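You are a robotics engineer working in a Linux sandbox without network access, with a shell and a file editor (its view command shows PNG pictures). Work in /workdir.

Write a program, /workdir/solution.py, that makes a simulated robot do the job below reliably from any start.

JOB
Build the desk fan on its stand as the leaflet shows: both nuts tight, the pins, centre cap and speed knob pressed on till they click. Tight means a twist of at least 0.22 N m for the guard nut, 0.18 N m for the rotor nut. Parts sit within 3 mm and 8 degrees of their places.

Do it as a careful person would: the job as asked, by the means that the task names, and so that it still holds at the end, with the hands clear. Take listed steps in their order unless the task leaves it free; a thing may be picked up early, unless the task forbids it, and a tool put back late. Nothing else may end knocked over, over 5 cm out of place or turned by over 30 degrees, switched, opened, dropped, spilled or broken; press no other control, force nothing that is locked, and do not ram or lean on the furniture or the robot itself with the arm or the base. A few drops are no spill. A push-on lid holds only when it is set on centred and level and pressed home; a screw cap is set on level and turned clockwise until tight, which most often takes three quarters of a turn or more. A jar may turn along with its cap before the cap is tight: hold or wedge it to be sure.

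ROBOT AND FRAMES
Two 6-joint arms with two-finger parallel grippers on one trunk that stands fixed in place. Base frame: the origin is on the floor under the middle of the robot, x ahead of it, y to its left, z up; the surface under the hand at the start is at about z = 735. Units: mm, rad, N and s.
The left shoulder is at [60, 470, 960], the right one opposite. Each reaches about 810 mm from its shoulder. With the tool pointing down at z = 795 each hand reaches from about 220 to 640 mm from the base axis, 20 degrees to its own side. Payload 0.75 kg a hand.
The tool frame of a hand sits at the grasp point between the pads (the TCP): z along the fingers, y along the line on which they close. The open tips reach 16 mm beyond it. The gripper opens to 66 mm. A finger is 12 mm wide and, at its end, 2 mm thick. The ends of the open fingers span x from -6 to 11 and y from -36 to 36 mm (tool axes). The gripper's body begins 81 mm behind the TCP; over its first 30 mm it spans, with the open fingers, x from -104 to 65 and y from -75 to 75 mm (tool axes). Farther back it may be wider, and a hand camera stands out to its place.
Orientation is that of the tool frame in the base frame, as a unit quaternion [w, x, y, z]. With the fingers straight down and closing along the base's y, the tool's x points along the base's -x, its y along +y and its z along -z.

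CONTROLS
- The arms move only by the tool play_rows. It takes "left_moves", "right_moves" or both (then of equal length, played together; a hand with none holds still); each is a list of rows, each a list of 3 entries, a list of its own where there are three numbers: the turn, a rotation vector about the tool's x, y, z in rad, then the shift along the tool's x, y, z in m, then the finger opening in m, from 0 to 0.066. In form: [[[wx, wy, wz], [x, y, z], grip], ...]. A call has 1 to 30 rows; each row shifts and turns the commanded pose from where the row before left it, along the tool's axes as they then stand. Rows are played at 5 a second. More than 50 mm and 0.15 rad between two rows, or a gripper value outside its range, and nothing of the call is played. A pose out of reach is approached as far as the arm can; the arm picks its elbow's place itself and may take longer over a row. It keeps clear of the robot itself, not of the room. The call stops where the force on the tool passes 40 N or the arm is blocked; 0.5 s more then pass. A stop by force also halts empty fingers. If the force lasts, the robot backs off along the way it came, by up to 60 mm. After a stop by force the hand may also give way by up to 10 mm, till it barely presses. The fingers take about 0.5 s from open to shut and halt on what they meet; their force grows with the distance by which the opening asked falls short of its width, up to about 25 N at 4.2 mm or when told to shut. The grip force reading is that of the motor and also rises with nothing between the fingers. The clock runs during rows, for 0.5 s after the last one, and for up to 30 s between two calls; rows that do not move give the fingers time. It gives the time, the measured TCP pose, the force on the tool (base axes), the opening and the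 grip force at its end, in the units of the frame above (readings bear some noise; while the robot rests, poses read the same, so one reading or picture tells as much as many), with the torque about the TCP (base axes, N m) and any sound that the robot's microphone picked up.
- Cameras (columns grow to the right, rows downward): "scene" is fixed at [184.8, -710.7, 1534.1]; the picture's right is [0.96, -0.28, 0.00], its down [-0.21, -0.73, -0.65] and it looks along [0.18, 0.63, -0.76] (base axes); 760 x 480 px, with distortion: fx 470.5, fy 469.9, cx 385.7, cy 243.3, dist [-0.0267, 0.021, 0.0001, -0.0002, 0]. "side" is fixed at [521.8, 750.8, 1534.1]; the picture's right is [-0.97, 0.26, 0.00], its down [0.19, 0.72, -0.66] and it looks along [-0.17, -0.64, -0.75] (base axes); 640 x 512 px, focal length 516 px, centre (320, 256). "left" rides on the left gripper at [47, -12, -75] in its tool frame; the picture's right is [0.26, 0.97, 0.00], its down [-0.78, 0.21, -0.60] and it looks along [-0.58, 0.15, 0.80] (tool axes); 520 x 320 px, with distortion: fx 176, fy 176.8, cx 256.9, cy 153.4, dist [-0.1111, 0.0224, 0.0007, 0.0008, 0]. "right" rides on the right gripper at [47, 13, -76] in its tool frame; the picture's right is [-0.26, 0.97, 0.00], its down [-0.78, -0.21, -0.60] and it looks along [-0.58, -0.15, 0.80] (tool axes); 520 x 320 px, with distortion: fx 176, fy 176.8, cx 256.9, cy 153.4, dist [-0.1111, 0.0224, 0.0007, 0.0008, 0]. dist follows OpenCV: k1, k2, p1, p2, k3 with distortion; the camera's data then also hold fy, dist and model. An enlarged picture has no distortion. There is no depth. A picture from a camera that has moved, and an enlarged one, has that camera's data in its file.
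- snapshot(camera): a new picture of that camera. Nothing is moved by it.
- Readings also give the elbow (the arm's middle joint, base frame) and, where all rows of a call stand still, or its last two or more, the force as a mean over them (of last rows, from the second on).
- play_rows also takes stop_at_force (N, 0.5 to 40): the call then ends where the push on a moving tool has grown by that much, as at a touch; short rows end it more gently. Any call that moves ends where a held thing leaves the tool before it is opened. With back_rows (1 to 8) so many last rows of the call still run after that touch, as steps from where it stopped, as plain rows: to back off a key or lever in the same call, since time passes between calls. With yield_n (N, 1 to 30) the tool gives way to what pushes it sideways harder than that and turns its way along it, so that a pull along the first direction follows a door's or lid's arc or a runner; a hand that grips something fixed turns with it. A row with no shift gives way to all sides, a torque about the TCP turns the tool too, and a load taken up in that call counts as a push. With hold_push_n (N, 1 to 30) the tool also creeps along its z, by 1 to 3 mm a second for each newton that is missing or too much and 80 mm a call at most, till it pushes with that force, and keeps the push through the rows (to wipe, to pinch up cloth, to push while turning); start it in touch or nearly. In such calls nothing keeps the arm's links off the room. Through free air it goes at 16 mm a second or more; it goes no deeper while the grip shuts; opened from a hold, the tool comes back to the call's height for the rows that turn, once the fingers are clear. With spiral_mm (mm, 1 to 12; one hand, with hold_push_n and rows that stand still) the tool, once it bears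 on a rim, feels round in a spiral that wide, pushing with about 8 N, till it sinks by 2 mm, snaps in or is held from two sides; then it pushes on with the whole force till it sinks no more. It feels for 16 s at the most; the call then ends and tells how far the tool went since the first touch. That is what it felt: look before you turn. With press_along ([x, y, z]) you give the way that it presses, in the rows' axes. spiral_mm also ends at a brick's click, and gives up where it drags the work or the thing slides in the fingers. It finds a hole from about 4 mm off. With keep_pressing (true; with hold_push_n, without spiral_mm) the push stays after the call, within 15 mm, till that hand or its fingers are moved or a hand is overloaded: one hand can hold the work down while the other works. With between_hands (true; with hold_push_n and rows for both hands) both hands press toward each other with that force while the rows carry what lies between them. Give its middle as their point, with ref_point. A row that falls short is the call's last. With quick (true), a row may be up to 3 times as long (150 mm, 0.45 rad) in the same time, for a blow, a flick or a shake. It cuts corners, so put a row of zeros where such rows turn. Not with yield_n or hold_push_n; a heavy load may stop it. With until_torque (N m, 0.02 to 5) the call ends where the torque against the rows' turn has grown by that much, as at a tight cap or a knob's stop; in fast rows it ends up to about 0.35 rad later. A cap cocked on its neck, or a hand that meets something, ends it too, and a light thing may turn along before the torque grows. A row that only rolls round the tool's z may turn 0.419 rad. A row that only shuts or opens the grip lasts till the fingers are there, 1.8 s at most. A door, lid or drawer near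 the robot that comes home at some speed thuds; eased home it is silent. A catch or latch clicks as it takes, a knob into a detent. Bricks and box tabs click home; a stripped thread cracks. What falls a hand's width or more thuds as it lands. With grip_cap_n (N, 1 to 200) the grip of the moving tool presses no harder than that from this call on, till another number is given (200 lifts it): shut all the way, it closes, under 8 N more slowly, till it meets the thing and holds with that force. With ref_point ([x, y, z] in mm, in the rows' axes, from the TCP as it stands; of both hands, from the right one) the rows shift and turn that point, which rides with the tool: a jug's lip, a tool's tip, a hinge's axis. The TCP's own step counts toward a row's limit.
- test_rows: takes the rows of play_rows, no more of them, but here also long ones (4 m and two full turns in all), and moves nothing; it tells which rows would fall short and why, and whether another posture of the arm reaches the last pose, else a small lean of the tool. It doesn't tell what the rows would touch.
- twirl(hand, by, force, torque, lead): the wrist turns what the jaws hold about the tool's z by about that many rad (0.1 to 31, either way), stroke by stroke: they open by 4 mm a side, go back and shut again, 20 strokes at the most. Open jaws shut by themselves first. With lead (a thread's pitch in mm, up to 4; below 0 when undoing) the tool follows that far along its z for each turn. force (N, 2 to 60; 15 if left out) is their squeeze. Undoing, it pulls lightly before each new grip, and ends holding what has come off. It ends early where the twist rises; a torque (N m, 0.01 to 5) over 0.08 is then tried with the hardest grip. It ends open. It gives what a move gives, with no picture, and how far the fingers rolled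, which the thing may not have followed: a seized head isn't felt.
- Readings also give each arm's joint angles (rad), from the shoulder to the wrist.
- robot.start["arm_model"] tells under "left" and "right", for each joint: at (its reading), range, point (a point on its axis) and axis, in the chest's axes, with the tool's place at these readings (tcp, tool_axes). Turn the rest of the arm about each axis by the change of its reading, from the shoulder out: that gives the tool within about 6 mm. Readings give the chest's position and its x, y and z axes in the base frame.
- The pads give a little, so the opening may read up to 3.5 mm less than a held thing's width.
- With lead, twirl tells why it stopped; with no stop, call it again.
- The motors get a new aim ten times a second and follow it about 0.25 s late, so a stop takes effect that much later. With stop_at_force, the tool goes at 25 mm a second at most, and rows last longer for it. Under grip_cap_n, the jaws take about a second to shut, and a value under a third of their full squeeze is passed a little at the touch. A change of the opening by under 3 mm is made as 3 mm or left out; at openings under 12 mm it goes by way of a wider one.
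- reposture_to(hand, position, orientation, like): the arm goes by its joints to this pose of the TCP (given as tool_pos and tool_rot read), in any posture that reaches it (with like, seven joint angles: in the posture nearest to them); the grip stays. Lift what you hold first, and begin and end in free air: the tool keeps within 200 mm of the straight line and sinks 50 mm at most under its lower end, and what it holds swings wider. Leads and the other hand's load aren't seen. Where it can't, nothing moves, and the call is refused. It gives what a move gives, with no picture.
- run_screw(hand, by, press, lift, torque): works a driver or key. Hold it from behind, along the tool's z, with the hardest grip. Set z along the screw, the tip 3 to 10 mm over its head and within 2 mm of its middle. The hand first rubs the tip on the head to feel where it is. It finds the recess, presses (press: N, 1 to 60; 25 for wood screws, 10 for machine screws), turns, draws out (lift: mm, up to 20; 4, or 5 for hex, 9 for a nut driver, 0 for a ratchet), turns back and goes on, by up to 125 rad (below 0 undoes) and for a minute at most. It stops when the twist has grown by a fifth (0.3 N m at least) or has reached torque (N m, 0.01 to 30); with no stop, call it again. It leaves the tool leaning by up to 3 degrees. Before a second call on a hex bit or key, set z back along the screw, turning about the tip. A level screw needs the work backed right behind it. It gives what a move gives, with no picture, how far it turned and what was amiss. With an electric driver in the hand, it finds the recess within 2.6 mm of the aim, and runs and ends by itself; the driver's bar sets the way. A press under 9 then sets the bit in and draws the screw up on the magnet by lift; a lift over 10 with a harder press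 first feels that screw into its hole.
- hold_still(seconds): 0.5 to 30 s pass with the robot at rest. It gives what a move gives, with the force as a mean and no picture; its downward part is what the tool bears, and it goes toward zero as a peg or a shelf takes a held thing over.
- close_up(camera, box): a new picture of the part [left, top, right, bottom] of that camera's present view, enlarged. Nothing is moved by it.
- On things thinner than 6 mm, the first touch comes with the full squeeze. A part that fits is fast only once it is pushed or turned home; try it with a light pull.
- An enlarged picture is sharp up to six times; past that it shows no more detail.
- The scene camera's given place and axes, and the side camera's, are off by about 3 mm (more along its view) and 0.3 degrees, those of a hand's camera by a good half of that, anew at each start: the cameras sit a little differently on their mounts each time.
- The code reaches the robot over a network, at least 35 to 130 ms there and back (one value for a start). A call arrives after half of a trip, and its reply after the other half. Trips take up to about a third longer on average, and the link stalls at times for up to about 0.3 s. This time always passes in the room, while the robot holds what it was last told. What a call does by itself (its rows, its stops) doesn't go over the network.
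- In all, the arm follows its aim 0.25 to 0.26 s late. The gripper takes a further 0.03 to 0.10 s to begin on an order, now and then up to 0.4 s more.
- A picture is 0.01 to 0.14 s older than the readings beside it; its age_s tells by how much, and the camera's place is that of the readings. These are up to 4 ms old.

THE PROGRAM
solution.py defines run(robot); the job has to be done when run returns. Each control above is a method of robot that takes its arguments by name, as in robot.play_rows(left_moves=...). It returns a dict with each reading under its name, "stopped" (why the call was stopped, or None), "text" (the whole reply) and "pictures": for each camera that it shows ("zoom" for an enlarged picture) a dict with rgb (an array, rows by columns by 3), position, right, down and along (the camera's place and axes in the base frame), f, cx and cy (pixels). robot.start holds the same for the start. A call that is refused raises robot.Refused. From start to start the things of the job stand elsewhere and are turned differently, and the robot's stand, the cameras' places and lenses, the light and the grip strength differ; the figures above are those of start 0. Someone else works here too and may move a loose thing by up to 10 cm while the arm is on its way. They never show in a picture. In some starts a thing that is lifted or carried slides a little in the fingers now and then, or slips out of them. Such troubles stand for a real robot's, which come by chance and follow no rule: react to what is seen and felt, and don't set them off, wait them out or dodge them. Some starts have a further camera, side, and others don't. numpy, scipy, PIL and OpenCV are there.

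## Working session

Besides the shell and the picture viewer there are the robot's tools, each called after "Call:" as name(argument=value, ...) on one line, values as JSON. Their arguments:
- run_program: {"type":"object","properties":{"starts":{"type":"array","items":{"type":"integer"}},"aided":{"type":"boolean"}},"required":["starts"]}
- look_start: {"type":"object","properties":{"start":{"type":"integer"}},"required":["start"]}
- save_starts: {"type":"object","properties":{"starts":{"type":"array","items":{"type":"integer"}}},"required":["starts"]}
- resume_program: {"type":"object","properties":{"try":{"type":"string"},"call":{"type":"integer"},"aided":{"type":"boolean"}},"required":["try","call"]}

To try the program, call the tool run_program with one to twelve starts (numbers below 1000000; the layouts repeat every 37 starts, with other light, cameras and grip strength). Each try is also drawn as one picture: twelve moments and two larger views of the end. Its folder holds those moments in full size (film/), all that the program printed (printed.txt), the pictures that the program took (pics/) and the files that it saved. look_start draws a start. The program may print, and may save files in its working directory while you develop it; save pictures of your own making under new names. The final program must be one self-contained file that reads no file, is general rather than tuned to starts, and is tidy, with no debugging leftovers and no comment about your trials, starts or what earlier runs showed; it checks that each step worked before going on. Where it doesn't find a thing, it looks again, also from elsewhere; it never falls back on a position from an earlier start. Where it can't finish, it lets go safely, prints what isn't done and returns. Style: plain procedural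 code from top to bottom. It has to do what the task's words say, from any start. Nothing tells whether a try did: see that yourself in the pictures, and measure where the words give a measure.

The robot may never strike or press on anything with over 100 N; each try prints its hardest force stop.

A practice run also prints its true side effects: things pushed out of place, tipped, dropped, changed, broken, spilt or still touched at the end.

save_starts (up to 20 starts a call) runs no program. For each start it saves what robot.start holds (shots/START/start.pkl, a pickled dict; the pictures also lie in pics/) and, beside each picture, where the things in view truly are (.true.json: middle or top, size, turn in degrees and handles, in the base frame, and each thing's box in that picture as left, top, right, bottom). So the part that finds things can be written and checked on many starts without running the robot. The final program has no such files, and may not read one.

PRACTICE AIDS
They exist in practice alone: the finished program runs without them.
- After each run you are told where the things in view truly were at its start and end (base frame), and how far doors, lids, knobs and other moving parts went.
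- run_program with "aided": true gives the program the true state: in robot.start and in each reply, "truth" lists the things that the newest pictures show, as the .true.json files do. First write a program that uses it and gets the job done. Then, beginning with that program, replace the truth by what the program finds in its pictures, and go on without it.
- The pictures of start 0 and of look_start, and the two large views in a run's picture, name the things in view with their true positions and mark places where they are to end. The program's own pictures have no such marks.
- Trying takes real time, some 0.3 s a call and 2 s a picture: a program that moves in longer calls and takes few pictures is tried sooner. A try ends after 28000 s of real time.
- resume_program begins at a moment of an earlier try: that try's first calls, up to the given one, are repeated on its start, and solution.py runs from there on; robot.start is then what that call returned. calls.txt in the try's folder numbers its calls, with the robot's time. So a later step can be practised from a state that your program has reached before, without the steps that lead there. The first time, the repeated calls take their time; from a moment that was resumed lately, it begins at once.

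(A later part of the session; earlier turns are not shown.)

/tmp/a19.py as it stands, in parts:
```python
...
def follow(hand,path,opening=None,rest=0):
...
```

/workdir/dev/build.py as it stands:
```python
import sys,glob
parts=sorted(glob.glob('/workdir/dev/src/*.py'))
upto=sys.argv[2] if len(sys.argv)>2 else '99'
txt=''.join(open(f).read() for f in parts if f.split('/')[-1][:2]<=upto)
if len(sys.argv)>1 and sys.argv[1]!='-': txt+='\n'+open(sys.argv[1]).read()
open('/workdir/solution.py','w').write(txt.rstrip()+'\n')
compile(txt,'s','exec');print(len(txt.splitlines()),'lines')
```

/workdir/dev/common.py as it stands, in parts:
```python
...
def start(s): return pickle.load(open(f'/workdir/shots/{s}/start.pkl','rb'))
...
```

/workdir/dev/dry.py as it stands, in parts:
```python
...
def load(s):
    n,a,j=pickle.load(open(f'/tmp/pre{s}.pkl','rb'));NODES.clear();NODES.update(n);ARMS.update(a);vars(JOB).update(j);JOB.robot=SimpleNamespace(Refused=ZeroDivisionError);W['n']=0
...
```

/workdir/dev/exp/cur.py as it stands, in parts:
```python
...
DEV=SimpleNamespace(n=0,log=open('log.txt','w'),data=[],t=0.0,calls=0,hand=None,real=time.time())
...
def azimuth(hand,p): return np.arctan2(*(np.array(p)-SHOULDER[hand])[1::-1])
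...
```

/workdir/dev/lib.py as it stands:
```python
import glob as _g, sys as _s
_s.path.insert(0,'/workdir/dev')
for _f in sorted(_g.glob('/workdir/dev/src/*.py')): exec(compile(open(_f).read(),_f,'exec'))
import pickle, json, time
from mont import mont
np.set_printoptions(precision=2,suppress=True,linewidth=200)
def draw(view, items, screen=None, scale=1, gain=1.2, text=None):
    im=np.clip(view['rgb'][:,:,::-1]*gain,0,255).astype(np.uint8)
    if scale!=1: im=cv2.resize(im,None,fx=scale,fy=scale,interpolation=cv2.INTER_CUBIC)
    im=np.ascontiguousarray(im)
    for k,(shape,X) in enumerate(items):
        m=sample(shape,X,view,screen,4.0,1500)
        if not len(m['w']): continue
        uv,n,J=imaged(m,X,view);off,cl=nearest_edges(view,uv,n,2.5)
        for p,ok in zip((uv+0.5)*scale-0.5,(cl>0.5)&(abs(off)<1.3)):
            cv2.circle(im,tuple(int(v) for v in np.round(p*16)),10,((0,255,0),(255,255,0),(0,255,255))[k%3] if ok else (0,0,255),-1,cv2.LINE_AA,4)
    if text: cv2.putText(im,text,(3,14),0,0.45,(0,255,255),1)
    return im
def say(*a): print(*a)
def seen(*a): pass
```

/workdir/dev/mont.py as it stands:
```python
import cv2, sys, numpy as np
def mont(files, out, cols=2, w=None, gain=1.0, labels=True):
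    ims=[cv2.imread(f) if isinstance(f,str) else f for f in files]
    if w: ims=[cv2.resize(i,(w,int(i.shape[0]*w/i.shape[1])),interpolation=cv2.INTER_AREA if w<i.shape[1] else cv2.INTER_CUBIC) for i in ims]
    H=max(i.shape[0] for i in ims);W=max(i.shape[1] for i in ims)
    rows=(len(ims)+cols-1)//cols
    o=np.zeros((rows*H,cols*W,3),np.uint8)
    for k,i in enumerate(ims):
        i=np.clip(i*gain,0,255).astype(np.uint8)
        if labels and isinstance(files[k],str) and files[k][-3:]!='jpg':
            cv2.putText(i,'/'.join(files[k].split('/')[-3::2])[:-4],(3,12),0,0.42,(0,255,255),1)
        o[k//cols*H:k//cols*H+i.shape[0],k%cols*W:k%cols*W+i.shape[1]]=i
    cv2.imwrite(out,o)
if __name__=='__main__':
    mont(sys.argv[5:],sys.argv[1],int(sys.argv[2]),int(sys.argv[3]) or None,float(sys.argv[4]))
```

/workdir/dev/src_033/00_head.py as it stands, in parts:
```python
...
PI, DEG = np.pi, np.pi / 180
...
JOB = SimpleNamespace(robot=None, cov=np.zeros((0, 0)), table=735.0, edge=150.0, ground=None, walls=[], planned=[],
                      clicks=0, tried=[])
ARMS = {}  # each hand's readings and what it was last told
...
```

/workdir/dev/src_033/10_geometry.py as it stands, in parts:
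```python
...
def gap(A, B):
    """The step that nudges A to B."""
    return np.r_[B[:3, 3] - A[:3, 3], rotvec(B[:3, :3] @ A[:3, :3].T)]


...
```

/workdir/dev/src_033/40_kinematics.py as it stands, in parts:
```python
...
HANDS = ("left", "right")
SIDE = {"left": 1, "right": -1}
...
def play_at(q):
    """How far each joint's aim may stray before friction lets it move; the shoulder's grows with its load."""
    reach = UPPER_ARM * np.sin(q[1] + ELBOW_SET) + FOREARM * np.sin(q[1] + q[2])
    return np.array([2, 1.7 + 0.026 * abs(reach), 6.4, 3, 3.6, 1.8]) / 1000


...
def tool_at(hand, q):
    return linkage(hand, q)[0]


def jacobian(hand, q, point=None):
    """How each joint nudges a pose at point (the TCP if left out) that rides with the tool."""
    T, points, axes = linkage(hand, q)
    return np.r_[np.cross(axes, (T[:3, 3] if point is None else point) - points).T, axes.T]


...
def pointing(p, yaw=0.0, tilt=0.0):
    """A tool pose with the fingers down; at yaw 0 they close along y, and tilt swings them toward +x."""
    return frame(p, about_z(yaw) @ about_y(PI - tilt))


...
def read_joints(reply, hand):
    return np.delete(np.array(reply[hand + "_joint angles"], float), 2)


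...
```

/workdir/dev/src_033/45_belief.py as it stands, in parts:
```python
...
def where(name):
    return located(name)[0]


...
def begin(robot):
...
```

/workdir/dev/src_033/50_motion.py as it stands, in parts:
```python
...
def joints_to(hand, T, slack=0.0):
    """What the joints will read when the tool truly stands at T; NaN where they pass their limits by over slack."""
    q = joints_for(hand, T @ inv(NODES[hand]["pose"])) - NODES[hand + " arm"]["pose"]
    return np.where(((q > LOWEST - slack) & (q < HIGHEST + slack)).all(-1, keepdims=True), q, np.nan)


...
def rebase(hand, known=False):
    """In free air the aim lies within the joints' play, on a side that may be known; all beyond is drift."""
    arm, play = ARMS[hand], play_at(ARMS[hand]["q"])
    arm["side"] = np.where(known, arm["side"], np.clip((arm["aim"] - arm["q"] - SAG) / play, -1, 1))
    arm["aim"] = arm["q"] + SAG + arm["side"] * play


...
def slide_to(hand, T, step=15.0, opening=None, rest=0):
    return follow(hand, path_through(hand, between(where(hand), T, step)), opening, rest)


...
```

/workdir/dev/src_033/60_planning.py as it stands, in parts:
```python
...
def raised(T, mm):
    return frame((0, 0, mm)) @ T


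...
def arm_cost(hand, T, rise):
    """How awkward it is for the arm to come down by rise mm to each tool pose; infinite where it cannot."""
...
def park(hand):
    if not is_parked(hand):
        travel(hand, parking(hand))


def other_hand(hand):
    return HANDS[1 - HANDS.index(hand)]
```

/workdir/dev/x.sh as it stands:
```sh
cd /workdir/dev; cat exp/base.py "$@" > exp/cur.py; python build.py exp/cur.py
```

```bash
cd /workdir/dev; cat hy.py hy2.py exp/e15.py; ls ../runs | grep 029
```

```text
from lib import *
import glob
np.set_printoptions(precision=1,suppress=True,linewidth=200)
def grav(hand,q):
    T,pts,ax=linkage(hand,q);out=np.zeros(6)
    links=[(2,(pts[1]+pts[2])/2,0.8),(3,(pts[2]+pts[3])/2,0.6),(5,pts[3]+0.4*(T[:3,3]-pts[3]),0.9)]
    for upto,p,m in links:
        for j in range(upto+1 if upto==5 else upto): out[j]+=ax[j]@np.cross(p-pts[j],(0,0,-9.81*m))/1000
    return out
R={s:pickle.load(open(f'/workdir/runs/029_start{s}/raw.pkl','rb')) for s in (0,3,5,8)}
if __name__=='__main__':
  for s,raw in R.items():
    for hand in HANDS:
        P=[];G=[];M=[]
        for n in range(1,13):
            h=[r for r in raw if r['hand']==hand and r['tag']==(n,'hyst')][:4]
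            e=np.array([r['aims'][-1]-r['q'] for r in h])*1000
            P.append((e[1]+e[3]-e[0]-e[2])/4);M.append(e.mean(0));G.append(grav(hand,h[0]['q']))
        P,G,M=map(np.array,(P,G,M))
        print(s,hand,'play',P.mean(0),'sd',P.std(0))
        for j in (1,2,4):
            c=np.polyfit(abs(G[:,j]),P[:,j],1);d=np.polyfit(G[:,j],M[:,j],1)
            print('    j',j,'G',G[:,j].min().round(1),G[:,j].max().round(1),'play fit',c.round(2),'res',(P[:,j]-np.polyval(c,abs(G[:,j]))).std().round(1),'| sag fit',d.round(2),'sd',M[:,j].std().round(1),'res',(M[:,j]-np.polyval(d,G[:,j])).std().round(1))
from hy import *
def reach(hand,q):
    T,pts,ax=linkage(hand,q);u=np.cross(ax[1],(0,0,1));return np.array([(p-pts[0])@u for p in (pts[2],pts[3],T[:3,3])])
X=[];Y=[]
for s,raw in R.items():
  for hand in HANDS:
    for n in range(1,13):
        h=[r for r in raw if r['hand']==hand and r['tag']==(n,'hyst')][:4]
        e=np.array([r['aims'][-1]-r['q'] for r in h])*1000;Y.append((e[1]+e[3]-e[0]-e[2])/4);X.append(np.r_[1,reach(hand,h[0]['q'])/100])
X,Y=np.array(X),np.array(Y)
np.set_printoptions(precision=2)
for cols in ([0,1,2,3],[0,1,2],[0,2],[0,3]):
    c=np.linalg.lstsq(X[:,cols],Y[:,1],rcond=None)[0];print(cols,c,(Y[:,1]-X[:,cols]@c).std())
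c=np.linalg.lstsq(X[:,[0,1,2]],Y[:,1],rcond=None)[0]
print('mean',Y.mean(0),Y.std(0))
def play(hand,q): p=Y.mean(0).copy();p[1]=c@np.r_[1,reach(hand,q)[:2]/100];return p/1000
np.set_printoptions(precision=1)
for w,thr,sc in ((1,0.3,1),(0.7,0.3,1),(0.5,0.3,1),(1,1.5,1),(1,0.3,0.9),(1,0.3,1.1)):
  E={}
  for s,raw in R.items():
    for hand in HANDS:
        off=None
        for r in [r for r in raw if r['hand']==hand]:
            p=play(hand,r['q0'])*sc;q=r['q0'].copy()
            if off is None: off=np.zeros(6)
            cen=r['a0']-r['q0']-off
            for a in r['aims']: p=play(hand,q)*sc;q0=q;q=np.clip(q,a-cen-p,a-cen+p)
            p=play(hand,r['q'])*sc
            if r['tag']: E.setdefault(r['tag'][1],[]).append(np.r_[(r['q']-q)*1000,gap(tool_at(hand,q),tool_at(hand,r['q']))[:3]])
            now=np.clip(r['aims'][-1]-cen-r['q'],-p,p);d=r['q']-r['q0']
            off=np.where(abs(d)>thr/1000,w*np.sign(d)*p+(1-w)*now,now)
  print('w',w,'thr',thr,'sc',sc)
  for k,v in E.items():
    if k!='go': print('   %-7s'%k,(np.median(abs(np.array(v)),0)*1.48),np.sqrt((np.array(v)**2).mean(0)))
for r in R[3]:
    if r['hand']=='left' and r['tag'] and r['tag'][0]==5 and r['tag'][1] in('go','down'): print(r['tag'],(r['a0']*1000).round(),(r['q0']*1000).round(),(r['aims'][-1]*1000).round(),(r['q']*1000).round(),r['F'])
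RAW=[]
_send=send
def send(hand,aims,opening=None,**o):
    a=ARMS[hand];a0,q0=a['aim'].copy(),a['q'].copy();r=_send(hand,aims,opening,**o)
    RAW.append(dict(hand=hand,tag=DEV.hand,a0=a0,aims=np.array(aims),q0=q0,q=a['q'].copy(),F=a['force'].copy(),stop=r['stopped']));return r
def main(robot):
    begin(robot);rng=np.random.default_rng(int(robot.start['left_tool_pos'][0]))
    JOB.walls=[]
    for hand in HANDS:
        park(other_hand(hand));n=0
        while n<12:
            p=np.array([rng.uniform(250,500),SIDE[hand]*rng.uniform(-150,450),735+rng.uniform(215,260)])
            T=pointing(p,azimuth(hand,p)+rng.uniform(-1.2,1.2),rng.choice([0,0,15,30,45])*DEG)
            if not arm_cost(hand,T,30)<3: continue
            n+=1;DEV.hand=(n,'go')
            follow(hand,[joints_to(hand,raised(T,25))],rest=1)
            DEV.hand=(n,'down');slide_to(hand,T,5,rest=1);e=gap(where(hand),T)
            DEV.hand=(n,'settle');c=DEV.calls;ok=settle(hand,T,(0.6,1.2,0.8),TIP);c=DEV.calls-c
            DEV.hand=(n,'push');push_to(hand,raised(T,-8),2);say(hand,n,e[:3],ok,c,gap(where(hand),raised(T,-8))[:3])
            a=ARMS[hand]['aim'].copy();DEV.hand=(n,'hyst')
            for s in (-1,1,-1,1): send(hand,list(np.linspace(ARMS[hand]['aim'],a+s*0.03,4)[1:])+[a+s*0.03])
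            DEV.hand=(n,'small')
            for k in range(6): send(hand,[ARMS[hand]['aim']+rng.normal(0,1,6)*PLAY*1.2]*(1+k%2))
            rebase(hand)
        park(hand)
    pickle.dump(RAW,open('raw.pkl','wb'))
029_start0
029_start3
029_start5
029_start8
```

```bash
cd /workdir; cat > dev/exp/e20.py <<'E'
RAW=[]
_send=send
def send(hand,aims,opening=None,**o):
    a=ARMS[hand];a0,q0=a['aim'].copy(),a['q'].copy();r=_send(hand,aims,opening,**o)
    RAW.append(dict(hand=hand,tag=DEV.hand,a0=a0,aims=np.array(aims),q0=q0,q=a['q'].copy(),qj=read_joints(r,hand),F=a['force'].copy(),Tq=np.array(r[hand+'_torque']),stop=r['stopped'],text=r['text']));return r
def main(robot):
    begin(robot);rng=np.random.default_rng(int(robot.start['left_tool_pos'][0]))
    JOB.walls=[]
    for hand in HANDS:
        park(other_hand(hand));n=0
        while n<12:
            p=np.array([rng.uniform(250,560),SIDE[hand]*rng.uniform(-150,450),735+rng.uniform(215,260)])
            T=pointing(p,azimuth(hand,p)+rng.uniform(-1.2,1.2),rng.choice([0,0,15,30,45,60])*DEG)
            if not arm_cost(hand,T,30)<4: continue
            n+=1;DEV.hand=(n,'go')
            follow(hand,[joints_to(hand,raised(T,25))],rest=1)
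            DEV.hand=(n,'down');slide_to(hand,T,5,rest=1);e=gap(where(hand),T)
            DEV.hand=(n,'still')
            send(hand,[ARMS[hand]['aim']]);send(hand,[ARMS[hand]['aim']]*3)
            a=ARMS[hand]['aim'].copy();DEV.hand=(n,'hyst')
            for s in (-1,1,-1,1): send(hand,list(np.linspace(ARMS[hand]['aim'],a+s*0.03,4)[1:])+[a+s*0.03])
            DEV.hand=(n,'small')
            for k in range(8): send(hand,[ARMS[hand]['aim']+rng.normal(0,1,6)*play_at(ARMS[hand]['q'])*1.2]*(1+k%3))
            rebase(hand)
        park(hand)
    pickle.dump(RAW,open('raw.pkl','wb'))
E
dev/x.sh exp/e20.py
```

```text
2329 lines
```

Call:
run_program(starts=[0,3,5,19], aided=true)

```text
start 0: the program ran to its end; ended at 480 s after 387 calls; force stops 0; side effects: none; picture: runs/040_start0/film.png
truly, at the start (base frame, mm): fan stand middle [450.0, 25.0, 818.0], turned -94.0 degrees; rear guard middle [512.0, 266.0, 757.0], turned -5.0 degrees; brass spacer middle [333.0, 172.0, 740.0], turned -119.0 degrees; rotor hub middle [255.0, 195.0, 744.0], turned -121.0 degrees; fan blade middle [299.0, -197.0, 748.0], turned 170.0 degrees; fan blade middle [242.0, -32.0, 748.0], turned 174.0 degrees; fan blade middle [267.0, -298.0, 748.0], turned 94.0 degrees; fan blade middle [345.0, -300.0, 748.0], turned -135.0 degrees; hub cover middle [338.0, 239.0, 742.0], turned 80.0 degrees; front guard middle [502.0, -240.0, 768.0], turned 81.0 degrees; guard nut middle [270.0, 80.0, 741.0], turned -67.0 degrees; rotor nut middle [401.0, 478.0, 745.0], turned -86.0 degrees; guard pin middle [356.0, -120.0, 742.0], turned -12.0 degrees; guard pin middle [294.0, -439.0, 742.0], turned -80.0 degrees; guard pin middle [223.0, -367.0, 742.0], turned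 -114.0 degrees; guard pin middle [453.0, -434.0, 742.0], turned -142.0 degrees
truly, at the end (base frame, mm): fan stand middle [450.0, 25.0, 818.0], turned -94.0 degrees; rear guard middle [512.0, 266.0, 757.0], turned -5.0 degrees; brass spacer middle [333.0, 172.0, 740.0], turned -119.0 degrees; rotor hub middle [255.0, 195.0, 744.0], turned -121.0 degrees; fan blade middle [299.0, -197.0, 748.0], turned 170.0 degrees; fan blade middle [242.0, -32.0, 748.0], turned 174.0 degrees; fan blade middle [267.0, -298.0, 748.0], turned 94.0 degrees; fan blade middle [345.0, -300.0, 748.0], turned -135.0 degrees; hub cover middle [338.0, 239.0, 742.0], turned 80.0 degrees; front guard middle [502.0, -240.0, 768.0], turned 81.0 degrees; guard nut middle [270.0, 80.0, 741.0], turned -67.0 degrees; rotor nut middle [401.0, 478.0, 745.0], turned -86.0 degrees; guard pin middle [356.0, -120.0, 742.0], turned -12.0 degrees; guard pin middle [294.0, -439.0, 742.0], turned -80.0 degrees; guard pin middle [223.0, -367.0, 742.0], turned -114.0 degrees; guard pin middle [453.0, -434.0, 742.0], turned -142.0 degrees

start 3: the program ran to its end; ended at 498 s after 387 calls; force stops 0; side effects: none; picture: runs/040_start3/film.png
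truly, at the start (base frame, mm): fan stand middle [552.0, 16.0, 818.0], turned -102.0 degrees; rear guard middle [588.0, 244.0, 757.0], turned -90.0 degrees; brass spacer middle [493.0, -114.0, 740.0], turned -95.0 degrees; rotor hub middle [307.0, 154.0, 744.0], turned 88.0 degrees; fan blade middle [327.0, 16.0, 748.0], turned -17.0 degrees; fan blade middle [336.0, -99.0, 748.0], turned 9.0 degrees; fan blade middle [263.0, -195.0, 748.0], turned 88.0 degrees; fan blade middle [383.0, -226.0, 748.0], turned 41.0 degrees; hub cover middle [341.0, 327.0, 742.0], turned -105.0 degrees; front guard middle [552.0, -277.0, 768.0], turned -3.0 degrees; guard nut middle [394.0, 98.0, 741.0], turned -178.0 degrees; rotor nut middle [389.0, 224.0, 745.0], turned 58.0 degrees; guard pin middle [409.0, -301.0, 742.0], turned -111.0 degrees; guard pin middle [508.0, -436.0, 742.0], turned 148.0 degrees; guard pin middle [268.0, -311.0, 742.0], turned -7.0 degrees; guard pin middle [294.0, -275.0, 742.0], turned -80.0 degrees
truly, at the end (base frame, mm): fan stand middle [552.0, 16.0, 818.0], turned -102.0 degrees; rear guard middle [588.0, 244.0, 757.0], turned -90.0 degrees; brass spacer middle [493.0, -114.0, 740.0], turned -95.0 degrees; rotor hub middle [307.0, 154.0, 744.0], turned 88.0 degrees; fan blade middle [327.0, 16.0, 748.0], turned -17.0 degrees; fan blade middle [336.0, -99.0, 748.0], turned 9.0 degrees; fan blade middle [263.0, -195.0, 748.0], turned 88.0 degrees; fan blade middle [383.0, -226.0, 748.0], turned 41.0 degrees; hub cover middle [341.0, 327.0, 742.0], turned -105.0 degrees; front guard middle [552.0, -277.0, 768.0], turned -3.0 degrees; guard nut middle [394.0, 98.0, 741.0], turned -178.0 degrees; rotor nut middle [389.0, 224.0, 745.0], turned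 58.0 degrees; guard pin middle [409.0, -301.0, 742.0], turned -111.0 degrees; guard pin middle [508.0, -436.0, 742.0], turned 148.0 degrees; guard pin middle [268.0, -311.0, 742.0], turned -7.0 degrees; guard pin middle [294.0, -275.0, 742.0], turned -80.0 degrees

start 5: the program ran to its end; ended at 489 s after 387 calls; force stops 0; side effects: none; picture: runs/040_start5/film.png
truly, at the start (base frame, mm): fan stand middle [463.0, 79.0, 818.0], turned -89.0 degrees; rear guard middle [539.0, 296.0, 757.0], turned -178.0 degrees; brass spacer middle [512.0, 511.0, 740.0], turned 9.0 degrees; rotor hub middle [310.0, 401.0, 744.0], turned 155.0 degrees; fan blade middle [325.0, -45.0, 748.0], turned 80.0 degrees; fan blade middle [604.0, -52.0, 748.0], turned -14.0 degrees; fan blade middle [292.0, -176.0, 748.0], turned -85.0 degrees; fan blade middle [514.0, -346.0, 748.0], turned -74.0 degrees; hub cover middle [270.0, 230.0, 742.0], turned 150.0 degrees; front guard middle [535.0, -190.0, 768.0], turned -90.0 degrees; guard nut middle [305.0, 102.0, 741.0], turned -175.0 degrees; rotor nut middle [385.0, 225.0, 745.0], turned 25.0 degrees; guard pin middle [383.0, -144.0, 742.0], turned 20.0 degrees; guard pin middle [347.0, -259.0, 742.0], turned -177.0 degrees; guard pin middle [290.0, -248.0, 742.0], turned -139.0 degrees; guard pin middle [414.0, -42.0, 742.0], turned -26.0 degrees
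truly, at the end (base frame, mm): fan stand middle [463.0, 79.0, 818.0], turned -89.0 degrees; rear guard middle [539.0, 296.0, 757.0], turned -178.0 degrees; brass spacer middle [512.0, 511.0, 740.0], turned 9.0 degrees; rotor hub middle [310.0, 401.0, 744.0], turned 155.0 degrees; fan blade middle [325.0, -45.0, 748.0], turned 80.0 degrees; fan blade middle [604.0, -52.0, 748.0], turned -14.0 degrees; fan blade middle [292.0, -176.0, 748.0], turned -85.0 degrees; fan blade middle [514.0, -346.0, 748.0], turned -74.0 degrees; hub cover middle [270.0, 230.0, 742.0], turned 150.0 degrees; front guard middle [535.0, -190.0, 768.0], turned -90.0 degrees; guard nut middle [305.0, 102.0, 741.0], turned -175.0 degrees; rotor nut middle [385.0, 225.0, 745.0], turned 25.0 degrees; guard pin middle [383.0, -144.0, 742.0], turned 20.0 degrees; guard pin middle [347.0, -259.0, 742.0], turned -177.0 degrees; guard pin middle [290.0, -248.0, 742.0], turned -139.0 degrees; guard pin middle [414.0, -42.0, 742.0], turned -26.0 degrees

start 19: the program ran to its end; ended at 503 s after 387 calls; force stops 0; side effects: none; picture: runs/040_start19/film.png
truly, at the start (base frame, mm): fan stand middle [594.0, 84.0, 818.0], turned 91.0 degrees; rear guard middle [602.0, 326.0, 757.0], turned -99.0 degrees; brass spacer middle [419.0, 34.0, 740.0], turned 114.0 degrees; rotor hub middle [439.0, 113.0, 744.0], turned 39.0 degrees; fan blade middle [297.0, -126.0, 748.0], turned -49.0 degrees; fan blade middle [327.0, -21.0, 748.0], turned 93.0 degrees; fan blade middle [287.0, 156.0, 748.0], turned -75.0 degrees; fan blade middle [403.0, -181.0, 748.0], turned 148.0 degrees; hub cover middle [302.0, 322.0, 742.0], turned 79.0 degrees; front guard middle [565.0,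 -123.0, 768.0], turned -102.0 degrees; guard nut middle [419.0, 344.0, 741.0], turned -118.0 degrees; rotor nut middle [416.0, 549.0, 745.0], turned -173.0 degrees; guard pin middle [420.0, -79.0, 742.0], turned -134.0 degrees; guard pin middle [298.0, -240.0, 742.0], turned -56.0 degrees; guard pin middle [584.0, -261.0, 742.0], turned 0.0 degrees; guard pin middle [349.0, -342.0, 742.0], turned 137.0 degrees
truly, at the end (base frame, mm): fan stand middle [594.0, 84.0, 818.0], turned 91.0 degrees; rear guard middle [602.0, 326.0, 757.0], turned -99.0 degrees; brass spacer middle [419.0, 34.0, 740.0], turned 114.0 degrees; rotor hub middle [439.0, 113.0, 744.0], turned 39.0 degrees; fan blade middle [297.0, -126.0, 748.0], turned -49.0 degrees; fan blade middle [327.0, -21.0, 748.0], turned 93.0 degrees; fan blade middle [287.0, 156.0, 748.0], turned -75.0 degrees; fan blade middle [403.0, -181.0, 748.0], turned 148.0 degrees; hub cover middle [302.0, 322.0, 742.0], turned 79.0 degrees; front guard middle [565.0, -123.0, 768.0], turned -102.0 degrees; guard nut middle [419.0, 344.0, 741.0], turned -118.0 degrees; rotor nut middle [416.0, 549.0, 745.0], turned -173.0 degrees; guard pin middle [420.0, -79.0, 742.0], turned -134.0 degrees; guard pin middle [298.0, -240.0, 742.0], turned -56.0 degrees; guard pin middle [584.0, -261.0, 742.0], turned 0.0 degrees; guard pin middle [349.0, -342.0, 742.0], turned 137.0 degrees
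```

```bash
cd /workdir/dev; export OMP_NUM_THREADS=1; cat > tq.py <<'E'
from lib import *
np.set_printoptions(precision=2,suppress=True,linewidth=200)
R={s:pickle.load(open(f'/workdir/runs/040_start{s}/raw.pkl','rb')) for s in (0,3,5,19)}
def tau(r): return -jacobian(r['hand'],r['q']).T@np.r_[r['F']/1000,r['Tq']]
if __name__=='__main__':
  for r in R[0]:
    if r['hand']=='left' and r['tag'] and r['tag'][0]==5: print(r['tag'][1],len(r['aims']),((r['aims'][-1]-r['q'])*1000).round(1),tau(r),r['F'],r['Tq'])
  print([r['text'] for r in R[0] if r['tag']==(5,'still')][1])
  for s,raw in R.items():
    for hand in HANDS:
        D=[];E=[];S=[];H=[];M=[]
        for n in range(1,13):
            h=[r for r in raw if r['hand']==hand and r['tag'] and r['tag'][0]==n and r['tag'][1] in('small',)][:8]
            t=np.array([tau(r) for r in h]);e=np.array([r['aims'][-1]-r['q'] for r in h])*1000
            D+=list(np.diff(t,axis=0));E+=list(np.diff(e,axis=0))
            h=[r for r in raw if r['hand']==hand and r['tag']==(n,'still')];S.append(tau(h[0])-tau(h[1]))
            h=[tau(r) for r in raw if r['hand']==hand and r['tag']==(n,'hyst')];H.append((h[1]+h[3]-h[0]-h[2])/4);M.append(np.mean(h,0))
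        D,E=np.array(D),np.array(E);k=(D*E).sum(0)/(D*D).sum(0)
        print(s,hand,'K',1000/k,'res',(E-D*k).std(0),'of',E.std(0),'still noise',np.std(S,0)*abs(k))
        print('      fric',np.mean(H,0),np.std(H,0),'mid',np.mean(M,0),np.std(M,0))
E
python tq.py
```

```text
go 2 [ -0.2 -17.   30.3 -15.2  -2.1  16.1] [ 1.91  0.3  -1.24 -0.1  -2.33 -0.03] [-6.9 11.6 -0.6] [-0.17  0.   -0.23]
down 6 [  0.4 -21.8  14.4  -3.6  -9.    4.9] [-2.68  0.47  2.56  0.29  3.44 -0.05] [  9.8 -16.    1.6] [0.01 0.13 0.15]
still 1 [  0.3 -27.3   9.   -3.   -6.2   1.7] [-3.25 -0.38  2.03 -0.05  3.44 -0.04] [  8.8 -16.1   0.2] [-0.02  0.14  0.09]
still 3 [  0.3 -27.2   9.3  -3.1  -6.4   2. ] [-2.96 -0.19  1.9   0.03  3.06 -0.04] [  7.7 -14.4   0.4] [0.   0.07 0.1 ]
hyst 4 [ -1.7 -30.7  -1.4  -7.1  -7.1  -0.2] [-1.69 -1.72  0.55 -0.33  2.21 -0.01] [  7.6 -11.2  -1.3] [0.06 0.2  0.2 ]
hyst 4 [ -2.1  12.7 -23.3   5.7   8.5 -12.9] [-1.26  0.96  1.24  0.3   1.13  0.01] [ 1.9 -4.7  1.5] [-0.03 -0.06 -0.09]
hyst 4 [ -1.3 -19.  -30.2  -2.8  -1.1 -11.7] [-0.59 -2.49 -0.86 -0.67  0.59 -0.05] [ 2.7 -4.3 -3.3] [0.03 0.18 0.23]
hyst 4 [  0.6   8.9 -16.9   4.8   9.4  -9.2] [ 0.67  0.32 -0.63  0.02 -1.    0.04] [-3.3  5.5  0.3] [-0.06 -0.11 -0.2 ]
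small 1 [  0.8   8.7 -19.    2.6   9.3 -14. ] [ 2.06  0.94 -0.9   0.14 -1.96 -0.03] [-4.7 10.   1.3] [-0.11 -0.07 -0.14]
small 2 [ -2.9 -15.6  -8.7  -0.3   1.1  -1.7] [ 0.87 -1.11 -1.34 -0.3  -0.95  0.01] [-2.7  5.3 -2. ] [-0.09 -0.13 -0.2 ]
small 3 [ -0.9 -16.3  -8.2  -2.2   3.9   0.8] [-0.6  -0.88  0.19 -0.04  1.11  0.05] [ 2.8 -3.8 -1.6] [-0.07 -0.11 -0.24]
small 1 [ -3.3 -18.6 -20.2  -2.9  10.6  -7.9] [-1.04 -1.45  0.26 -0.28  1.6  -0.01] [ 4.1 -6.3 -2.5] [-0.12  0.01 -0.17]
small 2 [ -1.1 -23.  -13.4  -0.4   3.5  -5.9] [-2.75 -1.45  1.63 -0.11  3.34 -0.02] [  8.8 -15.8  -2. ] [0.04 0.07 0.12]
small 3 [ -1.5 -18.8 -24.1   1.4   4.6 -13.4] [-2.74 -1.17  1.34 -0.21  2.82  0.03] [  6.8 -13.5  -0.8] [0.04 0.15 0.06]
small 1 [  0.5  -5.5 -14.3  -0.7   5.4  -8.1] [-0.96 -0.12  0.57  0.01  0.92 -0.01] [ 2.  -4.3  0.1] [0.   0.   0.01]
small 2 [  1.1 -10.1 -15.7   4.    8.2 -15.2] [-1.99  0.74  2.4   0.49  2.78 -0.02] [  7.5 -12.5   2.1] [0.01 0.01 0.05]
time: 87.5
left_tool_pos: [520.6, 6.4, 985.0]
left_tool_rot: [0.499, -0.084, 0.861, 0.045]
left_force: [7.7, -14.4, 0.4]
left_mean force: [8.42, -14.38, 0.25]
left_torque: [0.0, 0.07, 0.1]
left_grip_width: 66.1
left_gripper_force: 0.1
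left_joint angles: [1.042, 0.92, 0.0, 0.684, -1.031, 1.258, 1.431]
left_elbow: [198.7, 233.0, 1094.0]
right_tool_pos: [61.9, -242.3, 995.3]
right_tool_rot: [-0.006, 0.708, -0.707, -0.001]
right_force: [-0.5, -0.3, 0.5]
right_mean force: [-0.08, 0.06, -0.19]
right_torque: [-0.02, -0.04, 0.0]
right_grip_width: 66.1
right_gripper_force: 0.1
right_joint angles: [1.569, -0.419, 0.0, 2.203, -0.007, 1.349, -0.002]
right_elbow: [60.0, -538.2, 1258.0]
left joints allow a turn about the tool's z of: [4.363, -1.571]
chest position: [-0.1, -0.2, 959.9]
chest axes: [[1.0, 0.0, 0.0], [0.0, 1.0, 0.0], [0.0, 0.0, 1.0]]
0 left K [3692.95  141.56  412.15  202.66  717.41   48.09] res [2.11 5.5  4.06 5.23 4.37 5.93] of [2.11 9.02 5.19 5.35 4.53 6.06] still noise [0.07 2.24 1.06 0.47 0.38 0.35]
      fric [0.09 1.47 1.14 0.13 0.19 0.04] [0.15 0.38 0.34 0.23 0.33 0.02] mid [-0.08 -0.39 -0.1  -0.04  0.15 -0.  ] [0.21 0.21 0.23 0.09 0.19 0.01]
0 right K [-3308.76   168.15   368.47   616.71  2276.4    347.68] res [2.01 6.62 3.86 4.4  3.54 4.6 ] of [2.01 8.48 5.18 4.42 3.56 4.61] still noise [0.09 1.42 0.67 0.15 0.08 0.12]
      fric [0.03 1.29 0.74 0.03 0.04 0.03] [0.1  0.35 0.28 0.16 0.24 0.03] mid [ 0.02 -0.41 -0.07  0.    0.11 -0.  ] [0.08 0.23 0.24 0.07 0.1  0.01]
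3 left K [ 1267.24   153.31   373.22   457.81 -9177.02    31.88] res [2.21 7.95 4.47 5.06 4.07 5.4 ] of [ 2.23 10.56  6.1   5.08  4.07  5.73] still noise [0.21 1.26 0.56 0.18 0.01 0.95]
      fric [ 0.1   1.35  0.81  0.17 -0.01  0.04] [0.21 0.47 0.33 0.26 0.26 0.02] mid [-0.04 -0.33  0.04 -0.    0.16  0.01] [0.09 0.23 0.2  0.06 0.09 0.03]
3 right K [ -9239.62    129.23    455.14    367.94 -27548.93     17.75] res [2.14 6.94 5.21 4.27 3.68 4.98] of [ 2.14 11.49  6.33  4.34  3.68  5.76] still noise [0.03 3.14 0.74 0.27 0.   1.9 ]
      fric [0.05 1.58 1.12 0.1  0.1  0.02] [0.14 0.35 0.26 0.28 0.23 0.01] mid [ 0.02 -0.3   0.09 -0.01  0.21  0.  ] [0.2  0.1  0.16 0.04 0.14 0.02]
5 left K [  452.95   155.39   701.18 -4696.33  1021.77    48.2 ] res [2.4  6.92 3.95 5.87 4.15 5.83] of [2.56 8.55 4.45 5.87 4.23 5.94] still noise [0.81 1.06 0.37 0.03 0.17 0.35]
      fric [0.1  1.24 0.9  0.08 0.1  0.03] [0.11 0.37 0.21 0.18 0.15 0.03] mid [ 0.01 -0.32 -0.02  0.01  0.13  0.01] [0.1  0.13 0.13 0.05 0.1  0.02]
5 right K [8624.63  188.74  579.89  140.49  976.55   70.62] res [1.97 6.04 3.69 5.37 3.54 5.61] of [1.97 7.89 4.5  5.63 3.66 5.68] still noise [0.02 1.15 0.36 0.57 0.13 0.47]
      fric [0.08 1.51 1.05 0.16 0.07 0.04] [0.16 0.39 0.28 0.25 0.24 0.01] mid [-0.03 -0.48 -0.13 -0.02  0.1  -0.  ] [0.2  0.25 0.28 0.07 0.14 0.01]
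19 left K [2704.69  279.48  675.47  169.47 2451.29   23.9 ] res [2.68 9.25 4.66 4.72 3.9  5.26] of [ 2.69 10.05  5.5   4.96  3.94  5.61] still noise [0.11 1.02 0.3  0.38 0.03 1.51]
      fric [ 0.11  1.17  0.68  0.2  -0.05  0.02] [0.12 0.37 0.58 0.2  0.43 0.03] mid [-0.08 -0.32 -0.05 -0.04  0.17 -0.01] [0.17 0.3  0.37 0.09 0.24 0.01]
19 right K [9737.91  228.6   595.34  308.75 1237.16   20.68] res [1.97 9.68 4.38 4.97 4.64 5.31] of [ 1.97 11.05  5.67  5.01  4.79  5.95] still noise [0.03 1.66 0.49 0.37 0.17 1.74]
      fric [ 0.05  1.62  0.86  0.14 -0.02  0.03] [0.16 0.34 0.42 0.21 0.3  0.03] mid [-0.03 -0.38  0.04 -0.    0.2   0.01] [0.16 0.13 0.19 0.05 0.13 0.03]
```

```bash
cd /workdir/dev; export OMP_NUM_THREADS=1; cat > /tmp/t.py <<'E'
import sys;sys.path.insert(0,'/workdir/dev')
from tq import *
for s,raw in R.items():
  for hand in HANDS:
    d=np.array([r['q']-r['qj'] for r in raw if r['hand']==hand])*1000
    dd=np.diff(np.array([r['q']-r['qj'] for r in raw if r['hand']==hand and r['tag'] and r['tag'][1]=='small']),axis=0)*1000
    print(s,hand,d.mean(0),d.std(0),np.median(abs(dd),0)*1.48/1.41)
for r in R[19]:
    if r['hand']=='right' and r['tag'] and r['tag'][0] in (3,4): print(r['tag'][1],len(r['aims']),'da',((r['aims'][-1]-r['a0'])*1000).round(1),'dq',((r['q']-r['q0'])*1000).round(1),'qj',r['qj'],'Fz',r['F'][2])
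E
python /tmp/t.py
```

```text
0 left [ 0.03 -1.97  1.96 -0.34  0.07  1.18] [0.91 0.76 1.15 1.69 1.48 1.92] [0.49 0.64 1.01 1.08 1.28 1.54]
0 right [-0.16 -2.03  1.62  0.38 -0.14  0.37] [0.9  0.84 1.22 1.93 1.36 2.04] [0.66 0.63 0.86 1.08 1.05 1.4 ]
3 left [ 0.14 -1.82  1.8  -0.23  0.12  0.98] [1.07 0.96 1.15 1.7  1.55 1.98] [0.68 0.74 0.86 1.09 1.33 1.35]
3 right [ 0.09 -2.02  1.8  -0.25 -0.18  0.92] [0.91 0.9  1.37 1.72 1.42 1.95] [0.63 0.88 1.05 1.38 1.36 1.25]
5 left [-0.13 -1.97  1.45  0.07  0.06  0.99] [1.03 0.93 1.13 1.93 1.16 2.15] [0.85 0.9  1.05 1.29 1.2  1.36]
5 right [ 0.1  -2.11  1.83 -0.44 -0.07  1.19] [0.79 0.84 1.13 1.8  1.41 1.96] [0.59 0.82 1.01 1.34 1.24 1.72]
19 left [ 0.34 -2.1   1.8  -0.45  0.08  1.33] [0.96 0.97 1.45 1.69 1.31 2.02] [0.65 0.76 1.06 1.23 1.12 1.7 ]
19 right [ 0.23 -2.08  2.11 -0.31 -0.48  0.95] [0.87 0.96 1.37 1.78 1.53 1.86] [0.75 0.88 1.18 1.22 0.96 1.61]
go 2 da [  -78.2   -80.4  -180.1  1441.8  -796.9 -2426.1] dq [  -69.7   -77.4  -171.1  1418.6  -808.7 -2402.6] qj [ 0.69  0.25  1.72  0.28  0.41 -0.37] Fz -2.9
down 6 da [ -4.6  57.3  47.1  82.9 -57.6 -87.9] dq [ -2.9  32.2  29.9  75.8 -55.8 -83.7] qj [ 0.69  0.28  1.75  0.35  0.35 -0.46] Fz 3.8
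still 1 da [0. 0. 0. 0. 0. 0.] dq [-0.3  0.6 -1.5 -2.1  3.2  3. ] qj [ 0.69  0.28  1.75  0.35  0.35 -0.46] Fz 4.7
still 3 da [0. 0. 0. 0. 0. 0.] dq [-0.3  0.9 -0.2  1.2 -0.5 -1.4] qj [ 0.69  0.28  1.75  0.35  0.35 -0.46] Fz 2.7
hyst 4 da [-30. -30. -30. -30. -30. -30.] dq [-34.3  -4.6 -16.1  -8.3 -25.9 -48.9] qj [ 0.66  0.28  1.73  0.34  0.33 -0.5 ] Fz -4.2
hyst 4 da [60. 60. 60. 60. 60. 60.] dq [58.4 30.4 47.9 38.5 53.1 77. ] qj [ 0.72  0.31  1.77  0.38  0.38 -0.43] Fz 3.2
hyst 4 da [-60. -60. -60. -60. -60. -60.] dq [-55.8 -33.8 -45.9 -53.2 -52.8 -65. ] qj [ 0.66  0.28  1.73  0.33  0.33 -0.49] Fz -4.1
hyst 4 da [60. 60. 60. 60. 60. 60.] dq [56.5 39.1 36.8 51.  57.5 59.2] qj [ 0.72  0.32  1.77  0.38  0.39 -0.43] Fz 3.0
small 1 da [ 0.8  8.3  4.9 -4.6 -2.5  3.1] dq [ 0.3  6.5  9.6  9.3  1.2 -5.7] qj [ 0.72  0.32  1.78  0.39  0.39 -0.44] Fz 1.9
small 2 da [-0.9  5.5  1.9  0.6  4.5  3.4] dq [  0.7   2.9   4.  -12.4   0.5  18.7] qj [ 0.72  0.33  1.78  0.38  0.39 -0.42] Fz 3.4
small 3 da [-1.4  0.5 -4.3 -1.   0.1 -0.2] dq [ -1.3   3.4   1.8   7.7  -2.  -10.2] qj [ 0.72  0.33  1.78  0.38  0.39 -0.42] Fz 1.4
small 1 da [ 2.6 16.   0.5  1.5 -0.1 -0.4] dq [ 2.7 15.9 -0.6 -9.5 -0.7 11.7] qj [ 0.72  0.35  1.78  0.37  0.39 -0.42] Fz 2.4
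small 2 da [  5.4  -2.3 -13.2  -2.1  -4.1  -0.7] dq [ 1.8  0.7 -7.6  6.1  2.5 -7.8] qj [ 0.72  0.35  1.77  0.38  0.39 -0.43] Fz -0.5
small 3 da [ 0.8 11.7 -2.5  0.6  2.7 -1.9] dq [  5.9   8.9  -2.7 -19.5  -3.3  21.6] qj [ 0.72  0.35  1.77  0.37  0.39 -0.41] Fz 0.7
small 1 da [  0.5   1.7 -11.7   3.5  -1.9   1.5] dq [-0.9  2.  -9.3  5.2  0.5 -3.5] qj [ 0.72  0.36  1.76  0.36  0.39 -0.41] Fz 2.4
small 2 da [ -0.9 -20.5  -4.2  -4.9  -3.8  -0.4] dq [ -0.3  -0.9  -5.4  16.3  -7.4 -20.9] qj [ 0.72  0.36  1.76  0.38  0.38 -0.43] Fz -3.0
go 2 da [-412.4  188.5 -755.4 -382.7 1246.  1374.7] dq [-417.2  165.6 -743.5 -376.4 1235.3 1373.8] qj [0.31 0.52 1.01 0.01 1.61 0.94] Fz -4.0
down 6 da [ 12.6 -13.7  88.5  -6.3 -87.3   0.8] dq [ 10.    2.7  67.1  -4.3 -79.1   1.4] qj [0.32 0.53 1.08 0.   1.54 0.95] Fz 2.4
still 1 da [0. 0. 0. 0. 0. 0.] dq [ 0.1 -0.4  1.3 -0.  -0.9  0.1] qj [0.32 0.53 1.08 0.   1.54 0.95] Fz 3.4
still 3 da [0. 0. 0. 0. 0. 0.] dq [-0.4  1.  -1.3  1.2  1.9 -0.4] qj [0.32 0.53 1.08 0.   1.53 0.95] Fz 2.8
hyst 4 da [-30. -30. -30. -30. -30. -30.] dq [-23.3  -3.8 -28.2 -32.4 -18.5 -32.5] qj [ 0.29  0.52  1.06 -0.03  1.51  0.91] Fz -4.7
hyst 4 da [60. 60. 60. 60. 60. 60.] dq [56.6 26.9 54.5 52.2 49.8 59.2] qj [0.35 0.55 1.11 0.02 1.57 0.97] Fz 0.9
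hyst 4 da [-60. -60. -60. -60. -60. -60.] dq [-57.7 -37.9 -41.8 -52.8 -56.  -58.2] qj [ 0.29  0.51  1.07 -0.03  1.51  0.91] Fz -3.1
hyst 4 da [60. 60. 60. 60. 60. 60.] dq [59.3 26.7 55.  54.1 45.5 63.4] qj [0.35 0.54 1.12 0.03 1.55 0.98] Fz 1.7
small 1 da [1.1 4.7 7.2 1.  2.6 5.3] dq [-0.6  3.   8.2  3.  -0.8 -0.3] qj [0.35 0.54 1.13 0.03 1.56 0.98] Fz 2.6
small 2 da [  4.4  -1.7 -13.1  -2.    0.5   4.2] dq [  1.3   7.6 -11.    0.3  13.3   1.5] qj [0.35 0.55 1.12 0.03 1.57 0.98] Fz -2.6
small 3 da [  1.3 -43.4   5.3   6.1  -5.1   0.1] dq [  4.3 -11.5  -4.9   0.7   0.6   2. ] qj [0.36 0.53 1.11 0.03 1.57 0.98] Fz -4.2
small 1 da [ -5.7 -21.3  18.4  -1.   -9.5   0.7] dq [ -0.4 -17.3   1.5   3.6  -2.3   1.6] qj [0.36 0.52 1.11 0.03 1.57 0.98] Fz 1.9
small 2 da [-3.   0.4 10.2 -0.8 -8.5  0.5] dq [ -5.4  -3.8  19.7  -0.1 -15.8   0.4] qj [0.35 0.51 1.13 0.03 1.55 0.98] Fz 0.9
small 3 da [  1.   11.9 -17.4  -0.1  -5.4  -0.5] dq [-0.1 -1.7 -1.2 -0.2 -7.1 -0.1] qj [0.35 0.51 1.13 0.03 1.54 0.98] Fz -3.2
small 1 da [  0.7 -43.2  -9.2  -6.   -8.7   0.6] dq [  0.7 -32.6 -10.4  -6.8  -7.7   1.4] qj [0.35 0.48 1.12 0.03 1.54 0.98] Fz -2.7
small 2 da [-1.2 30.7  0.8 -0.4  2.3 -2.2] dq [-1.3  0.6 -3.2  1.9 -1.4 -1.3] qj [0.35 0.48 1.12 0.03 1.53 0.98] Fz -0.3
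```

```bash
cd /workdir/dev; export OMP_NUM_THREADS=1; cat > /tmp/t.py <<'E'
import sys;sys.path.insert(0,'/workdir/dev')
from tq import *
R.update({s+100:pickle.load(open(f'/workdir/runs/029_start{s}/raw.pkl','rb')) for s in (0,3,5,8)})
np.set_printoptions(precision=1)
def ev(rule,label):
  E={}
  for s,raw in R.items():
    for hand in HANDS:
        off=np.zeros(6)
        for r in [r for r in raw if r['hand']==hand]:
            q=r['q0'].copy();cen=r['a0']-r['q0']-off
            for a in r['aims']: p=play_at(q);q=np.clip(q,a-cen-p,a-cen+p)
            p=play_at(r['q'])
            if r['tag']: E.setdefault(r['tag'][1],[]).append(np.r_[(r['q']-q)*1000,gap(tool_at(hand,q),tool_at(hand,r['q']))[:3]])
            off=rule(r['aims'][-1]-cen-r['q'],r['q']-r['q0'],p,r)
  print(label)
  for k,v in E.items():
    v=np.array(v)
    if k in('small','settle','push'): print('   %-7s'%k,(np.median(abs(v),0)*1.48),np.sqrt((v**2).mean(0)),'big z',(abs(v[:,8])>6).sum(),len(v))
ev(lambda o,d,p,r:np.where(abs(d)>0.0015,np.sign(d)*p,np.clip(o,-p,p)),'now')
ev(lambda o,d,p,r:np.where(abs(d)>np.where(o*d>0,0.0015,0.005),np.sign(d)*p,np.clip(o,-p,p)),'new 5')
ev(lambda o,d,p,r:np.where(abs(d)>np.where(o*d>0,0.0015,0.009),np.sign(d)*p,np.clip(o,-p,p)),'new 9')
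for a,b in ((0.001,0.1),(0.001,0.2),(0.001,0.35),(0.0005,0.2),(0.002,0.2)):
  ev(lambda o,d,p,r:np.where(abs(d)>a+b*np.maximum(p-o*np.sign(d),0),np.sign(d)*p,np.clip(o,-p,p)),f'slope {a} {b}')
ev(lambda o,d,p,r:np.clip(o,-p,p),'clip only')
E
python /tmp/t.py
```

```text
now
   small   [1.2 1.6 2.2 2.9 3.3 3.8 0.6 0.6 0.8] [1.9 3.5 3.6 5.  3.9 5.6 0.8 0.7 1.5] big z 11 1360
   settle  [1.  1.3 2.1 2.5 3.6 3.2 0.6 0.5 0.8] [1.7 2.2 3.3 4.4 4.  5.5 0.7 0.6 1. ] big z 0 340
   push    [1.5 2.3 5.2 2.8 4.9 4.4 0.9 0.7 1.5] [1.8 3.6 5.1 4.7 4.6 5.6 0.9 0.9 1.7] big z 1 96
new 5
   small   [1.2 1.6 2.2 2.8 3.2 3.7 0.6 0.6 0.8] [2.  2.8 3.4 4.8 3.8 5.6 0.8 0.7 1. ] big z 0 1360
   settle  [1.2 1.3 2.2 2.4 3.6 3.3 0.6 0.5 0.8] [1.7 2.2 3.1 4.3 4.1 5.4 0.7 0.6 1. ] big z 0 340
   push    [1.4 2.2 4.9 3.2 4.7 3.7 0.8 0.7 1.4] [1.7 2.9 4.4 4.7 4.6 5.3 0.9 0.8 1.6] big z 1 96
new 9
   small   [1.2 1.6 2.2 2.7 3.1 3.6 0.6 0.6 0.8] [1.9 2.7 3.3 4.8 3.7 5.5 0.8 0.7 1.1] big z 0 1360
   settle  [1.3 1.3 2.2 2.5 3.3 3.2 0.6 0.6 0.8] [1.8 2.2 3.1 4.3 3.9 5.4 0.7 0.6 1. ] big z 0 340
   push    [1.5 2.2 4.8 3.2 5.4 4.  0.8 0.8 1.3] [1.7 2.9 4.2 4.7 4.7 5.5 0.9 0.8 1.6] big z 1 96
slope 0.001 0.1
   small   [1.2 1.6 2.2 2.9 3.3 3.8 0.6 0.6 0.8] [1.9 2.8 3.5 4.9 3.9 5.6 0.7 0.7 1.1] big z 2 1360
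   settle  [1.  1.3 2.2 2.5 3.6 3.2 0.6 0.5 0.8] [1.7 2.2 3.2 4.4 4.  5.5 0.7 0.6 1. ] big z 0 340
   push    [1.5 2.4 4.9 2.9 4.8 4.4 0.8 0.7 1.6] [1.8 3.  5.  4.6 4.5 5.6 0.9 0.8 1.6] big z 1 96
slope 0.001 0.2
   small   [1.2 1.6 2.2 2.8 3.2 3.8 0.6 0.6 0.8] [1.9 2.6 3.3 4.9 3.8 5.6 0.7 0.7 1. ] big z 0 1360
   settle  [1.  1.3 2.2 2.5 3.6 3.3 0.6 0.5 0.8] [1.6 2.2 3.1 4.4 4.  5.5 0.7 0.6 1. ] big z 0 340
   push    [1.5 2.3 4.9 2.8 4.6 4.8 0.8 0.7 1.4] [1.8 2.9 4.4 4.7 4.4 5.6 0.9 0.8 1.6] big z 1 96
slope 0.001 0.35
   small   [1.2 1.5 2.1 2.9 3.2 3.7 0.6 0.6 0.8] [2.  2.6 3.2 4.9 3.7 5.6 0.7 0.7 1. ] big z 0 1360
   settle  [1.  1.3 2.2 2.5 3.5 3.3 0.6 0.5 0.8] [1.6 2.2 3.1 4.4 3.9 5.5 0.7 0.6 1. ] big z 0 340
   push    [1.5 2.3 4.8 2.9 4.6 4.  0.8 0.7 1.3] [1.8 2.9 4.2 4.6 4.4 5.5 0.9 0.8 1.6] big z 1 96
slope 0.0005 0.2
   small   [1.2 1.6 2.2 2.9 3.3 3.7 0.6 0.6 0.8] [1.9 2.6 3.4 4.9 3.8 5.6 0.7 0.7 1. ] big z 0 1360
   settle  [1.  1.3 2.2 2.5 3.6 3.3 0.6 0.5 0.8] [1.7 2.2 3.1 4.4 4.  5.5 0.7 0.6 1. ] big z 0 340
   push    [1.5 2.4 4.8 3.1 4.8 3.9 0.8 0.7 1.4] [1.9 3.1 4.3 4.6 4.5 5.6 0.9 0.8 1.7] big z 1 96
slope 0.002 0.2
   small   [1.2 1.5 2.1 2.9 3.2 3.7 0.6 0.6 0.7] [2.  2.6 3.3 4.9 3.8 5.6 0.7 0.7 1. ] big z 0 1360
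   settle  [1.  1.3 2.2 2.5 3.6 3.3 0.6 0.5 0.8] [1.6 2.1 3.1 4.4 4.  5.5 0.7 0.6 1. ] big z 0 340
   push    [1.5 2.1 4.9 3.2 4.5 4.  0.8 0.7 1.3] [1.8 2.6 4.4 4.6 4.4 5.5 0.9 0.8 1.4] big z 1 96
clip only
   small   [1.2 1.7 2.  2.6 2.9 3.5 0.7 0.6 0.9] [1.9 2.8 3.4 4.5 3.6 5.3 0.8 0.7 1.2] big z 2 1360
   settle  [1.3 1.5 2.7 2.5 3.4 3.6 0.6 0.6 1.1] [1.7 2.6 3.8 4.1 3.8 5.3 0.8 0.7 1.5] big z 1 340
   push    [1.7 3.4 5.6 3.7 5.3 4.2 0.8 0.8 1.4] [1.7 3.8 5.1 4.7 4.6 5.5 1.  0.8 1.6] big z 0 96
```

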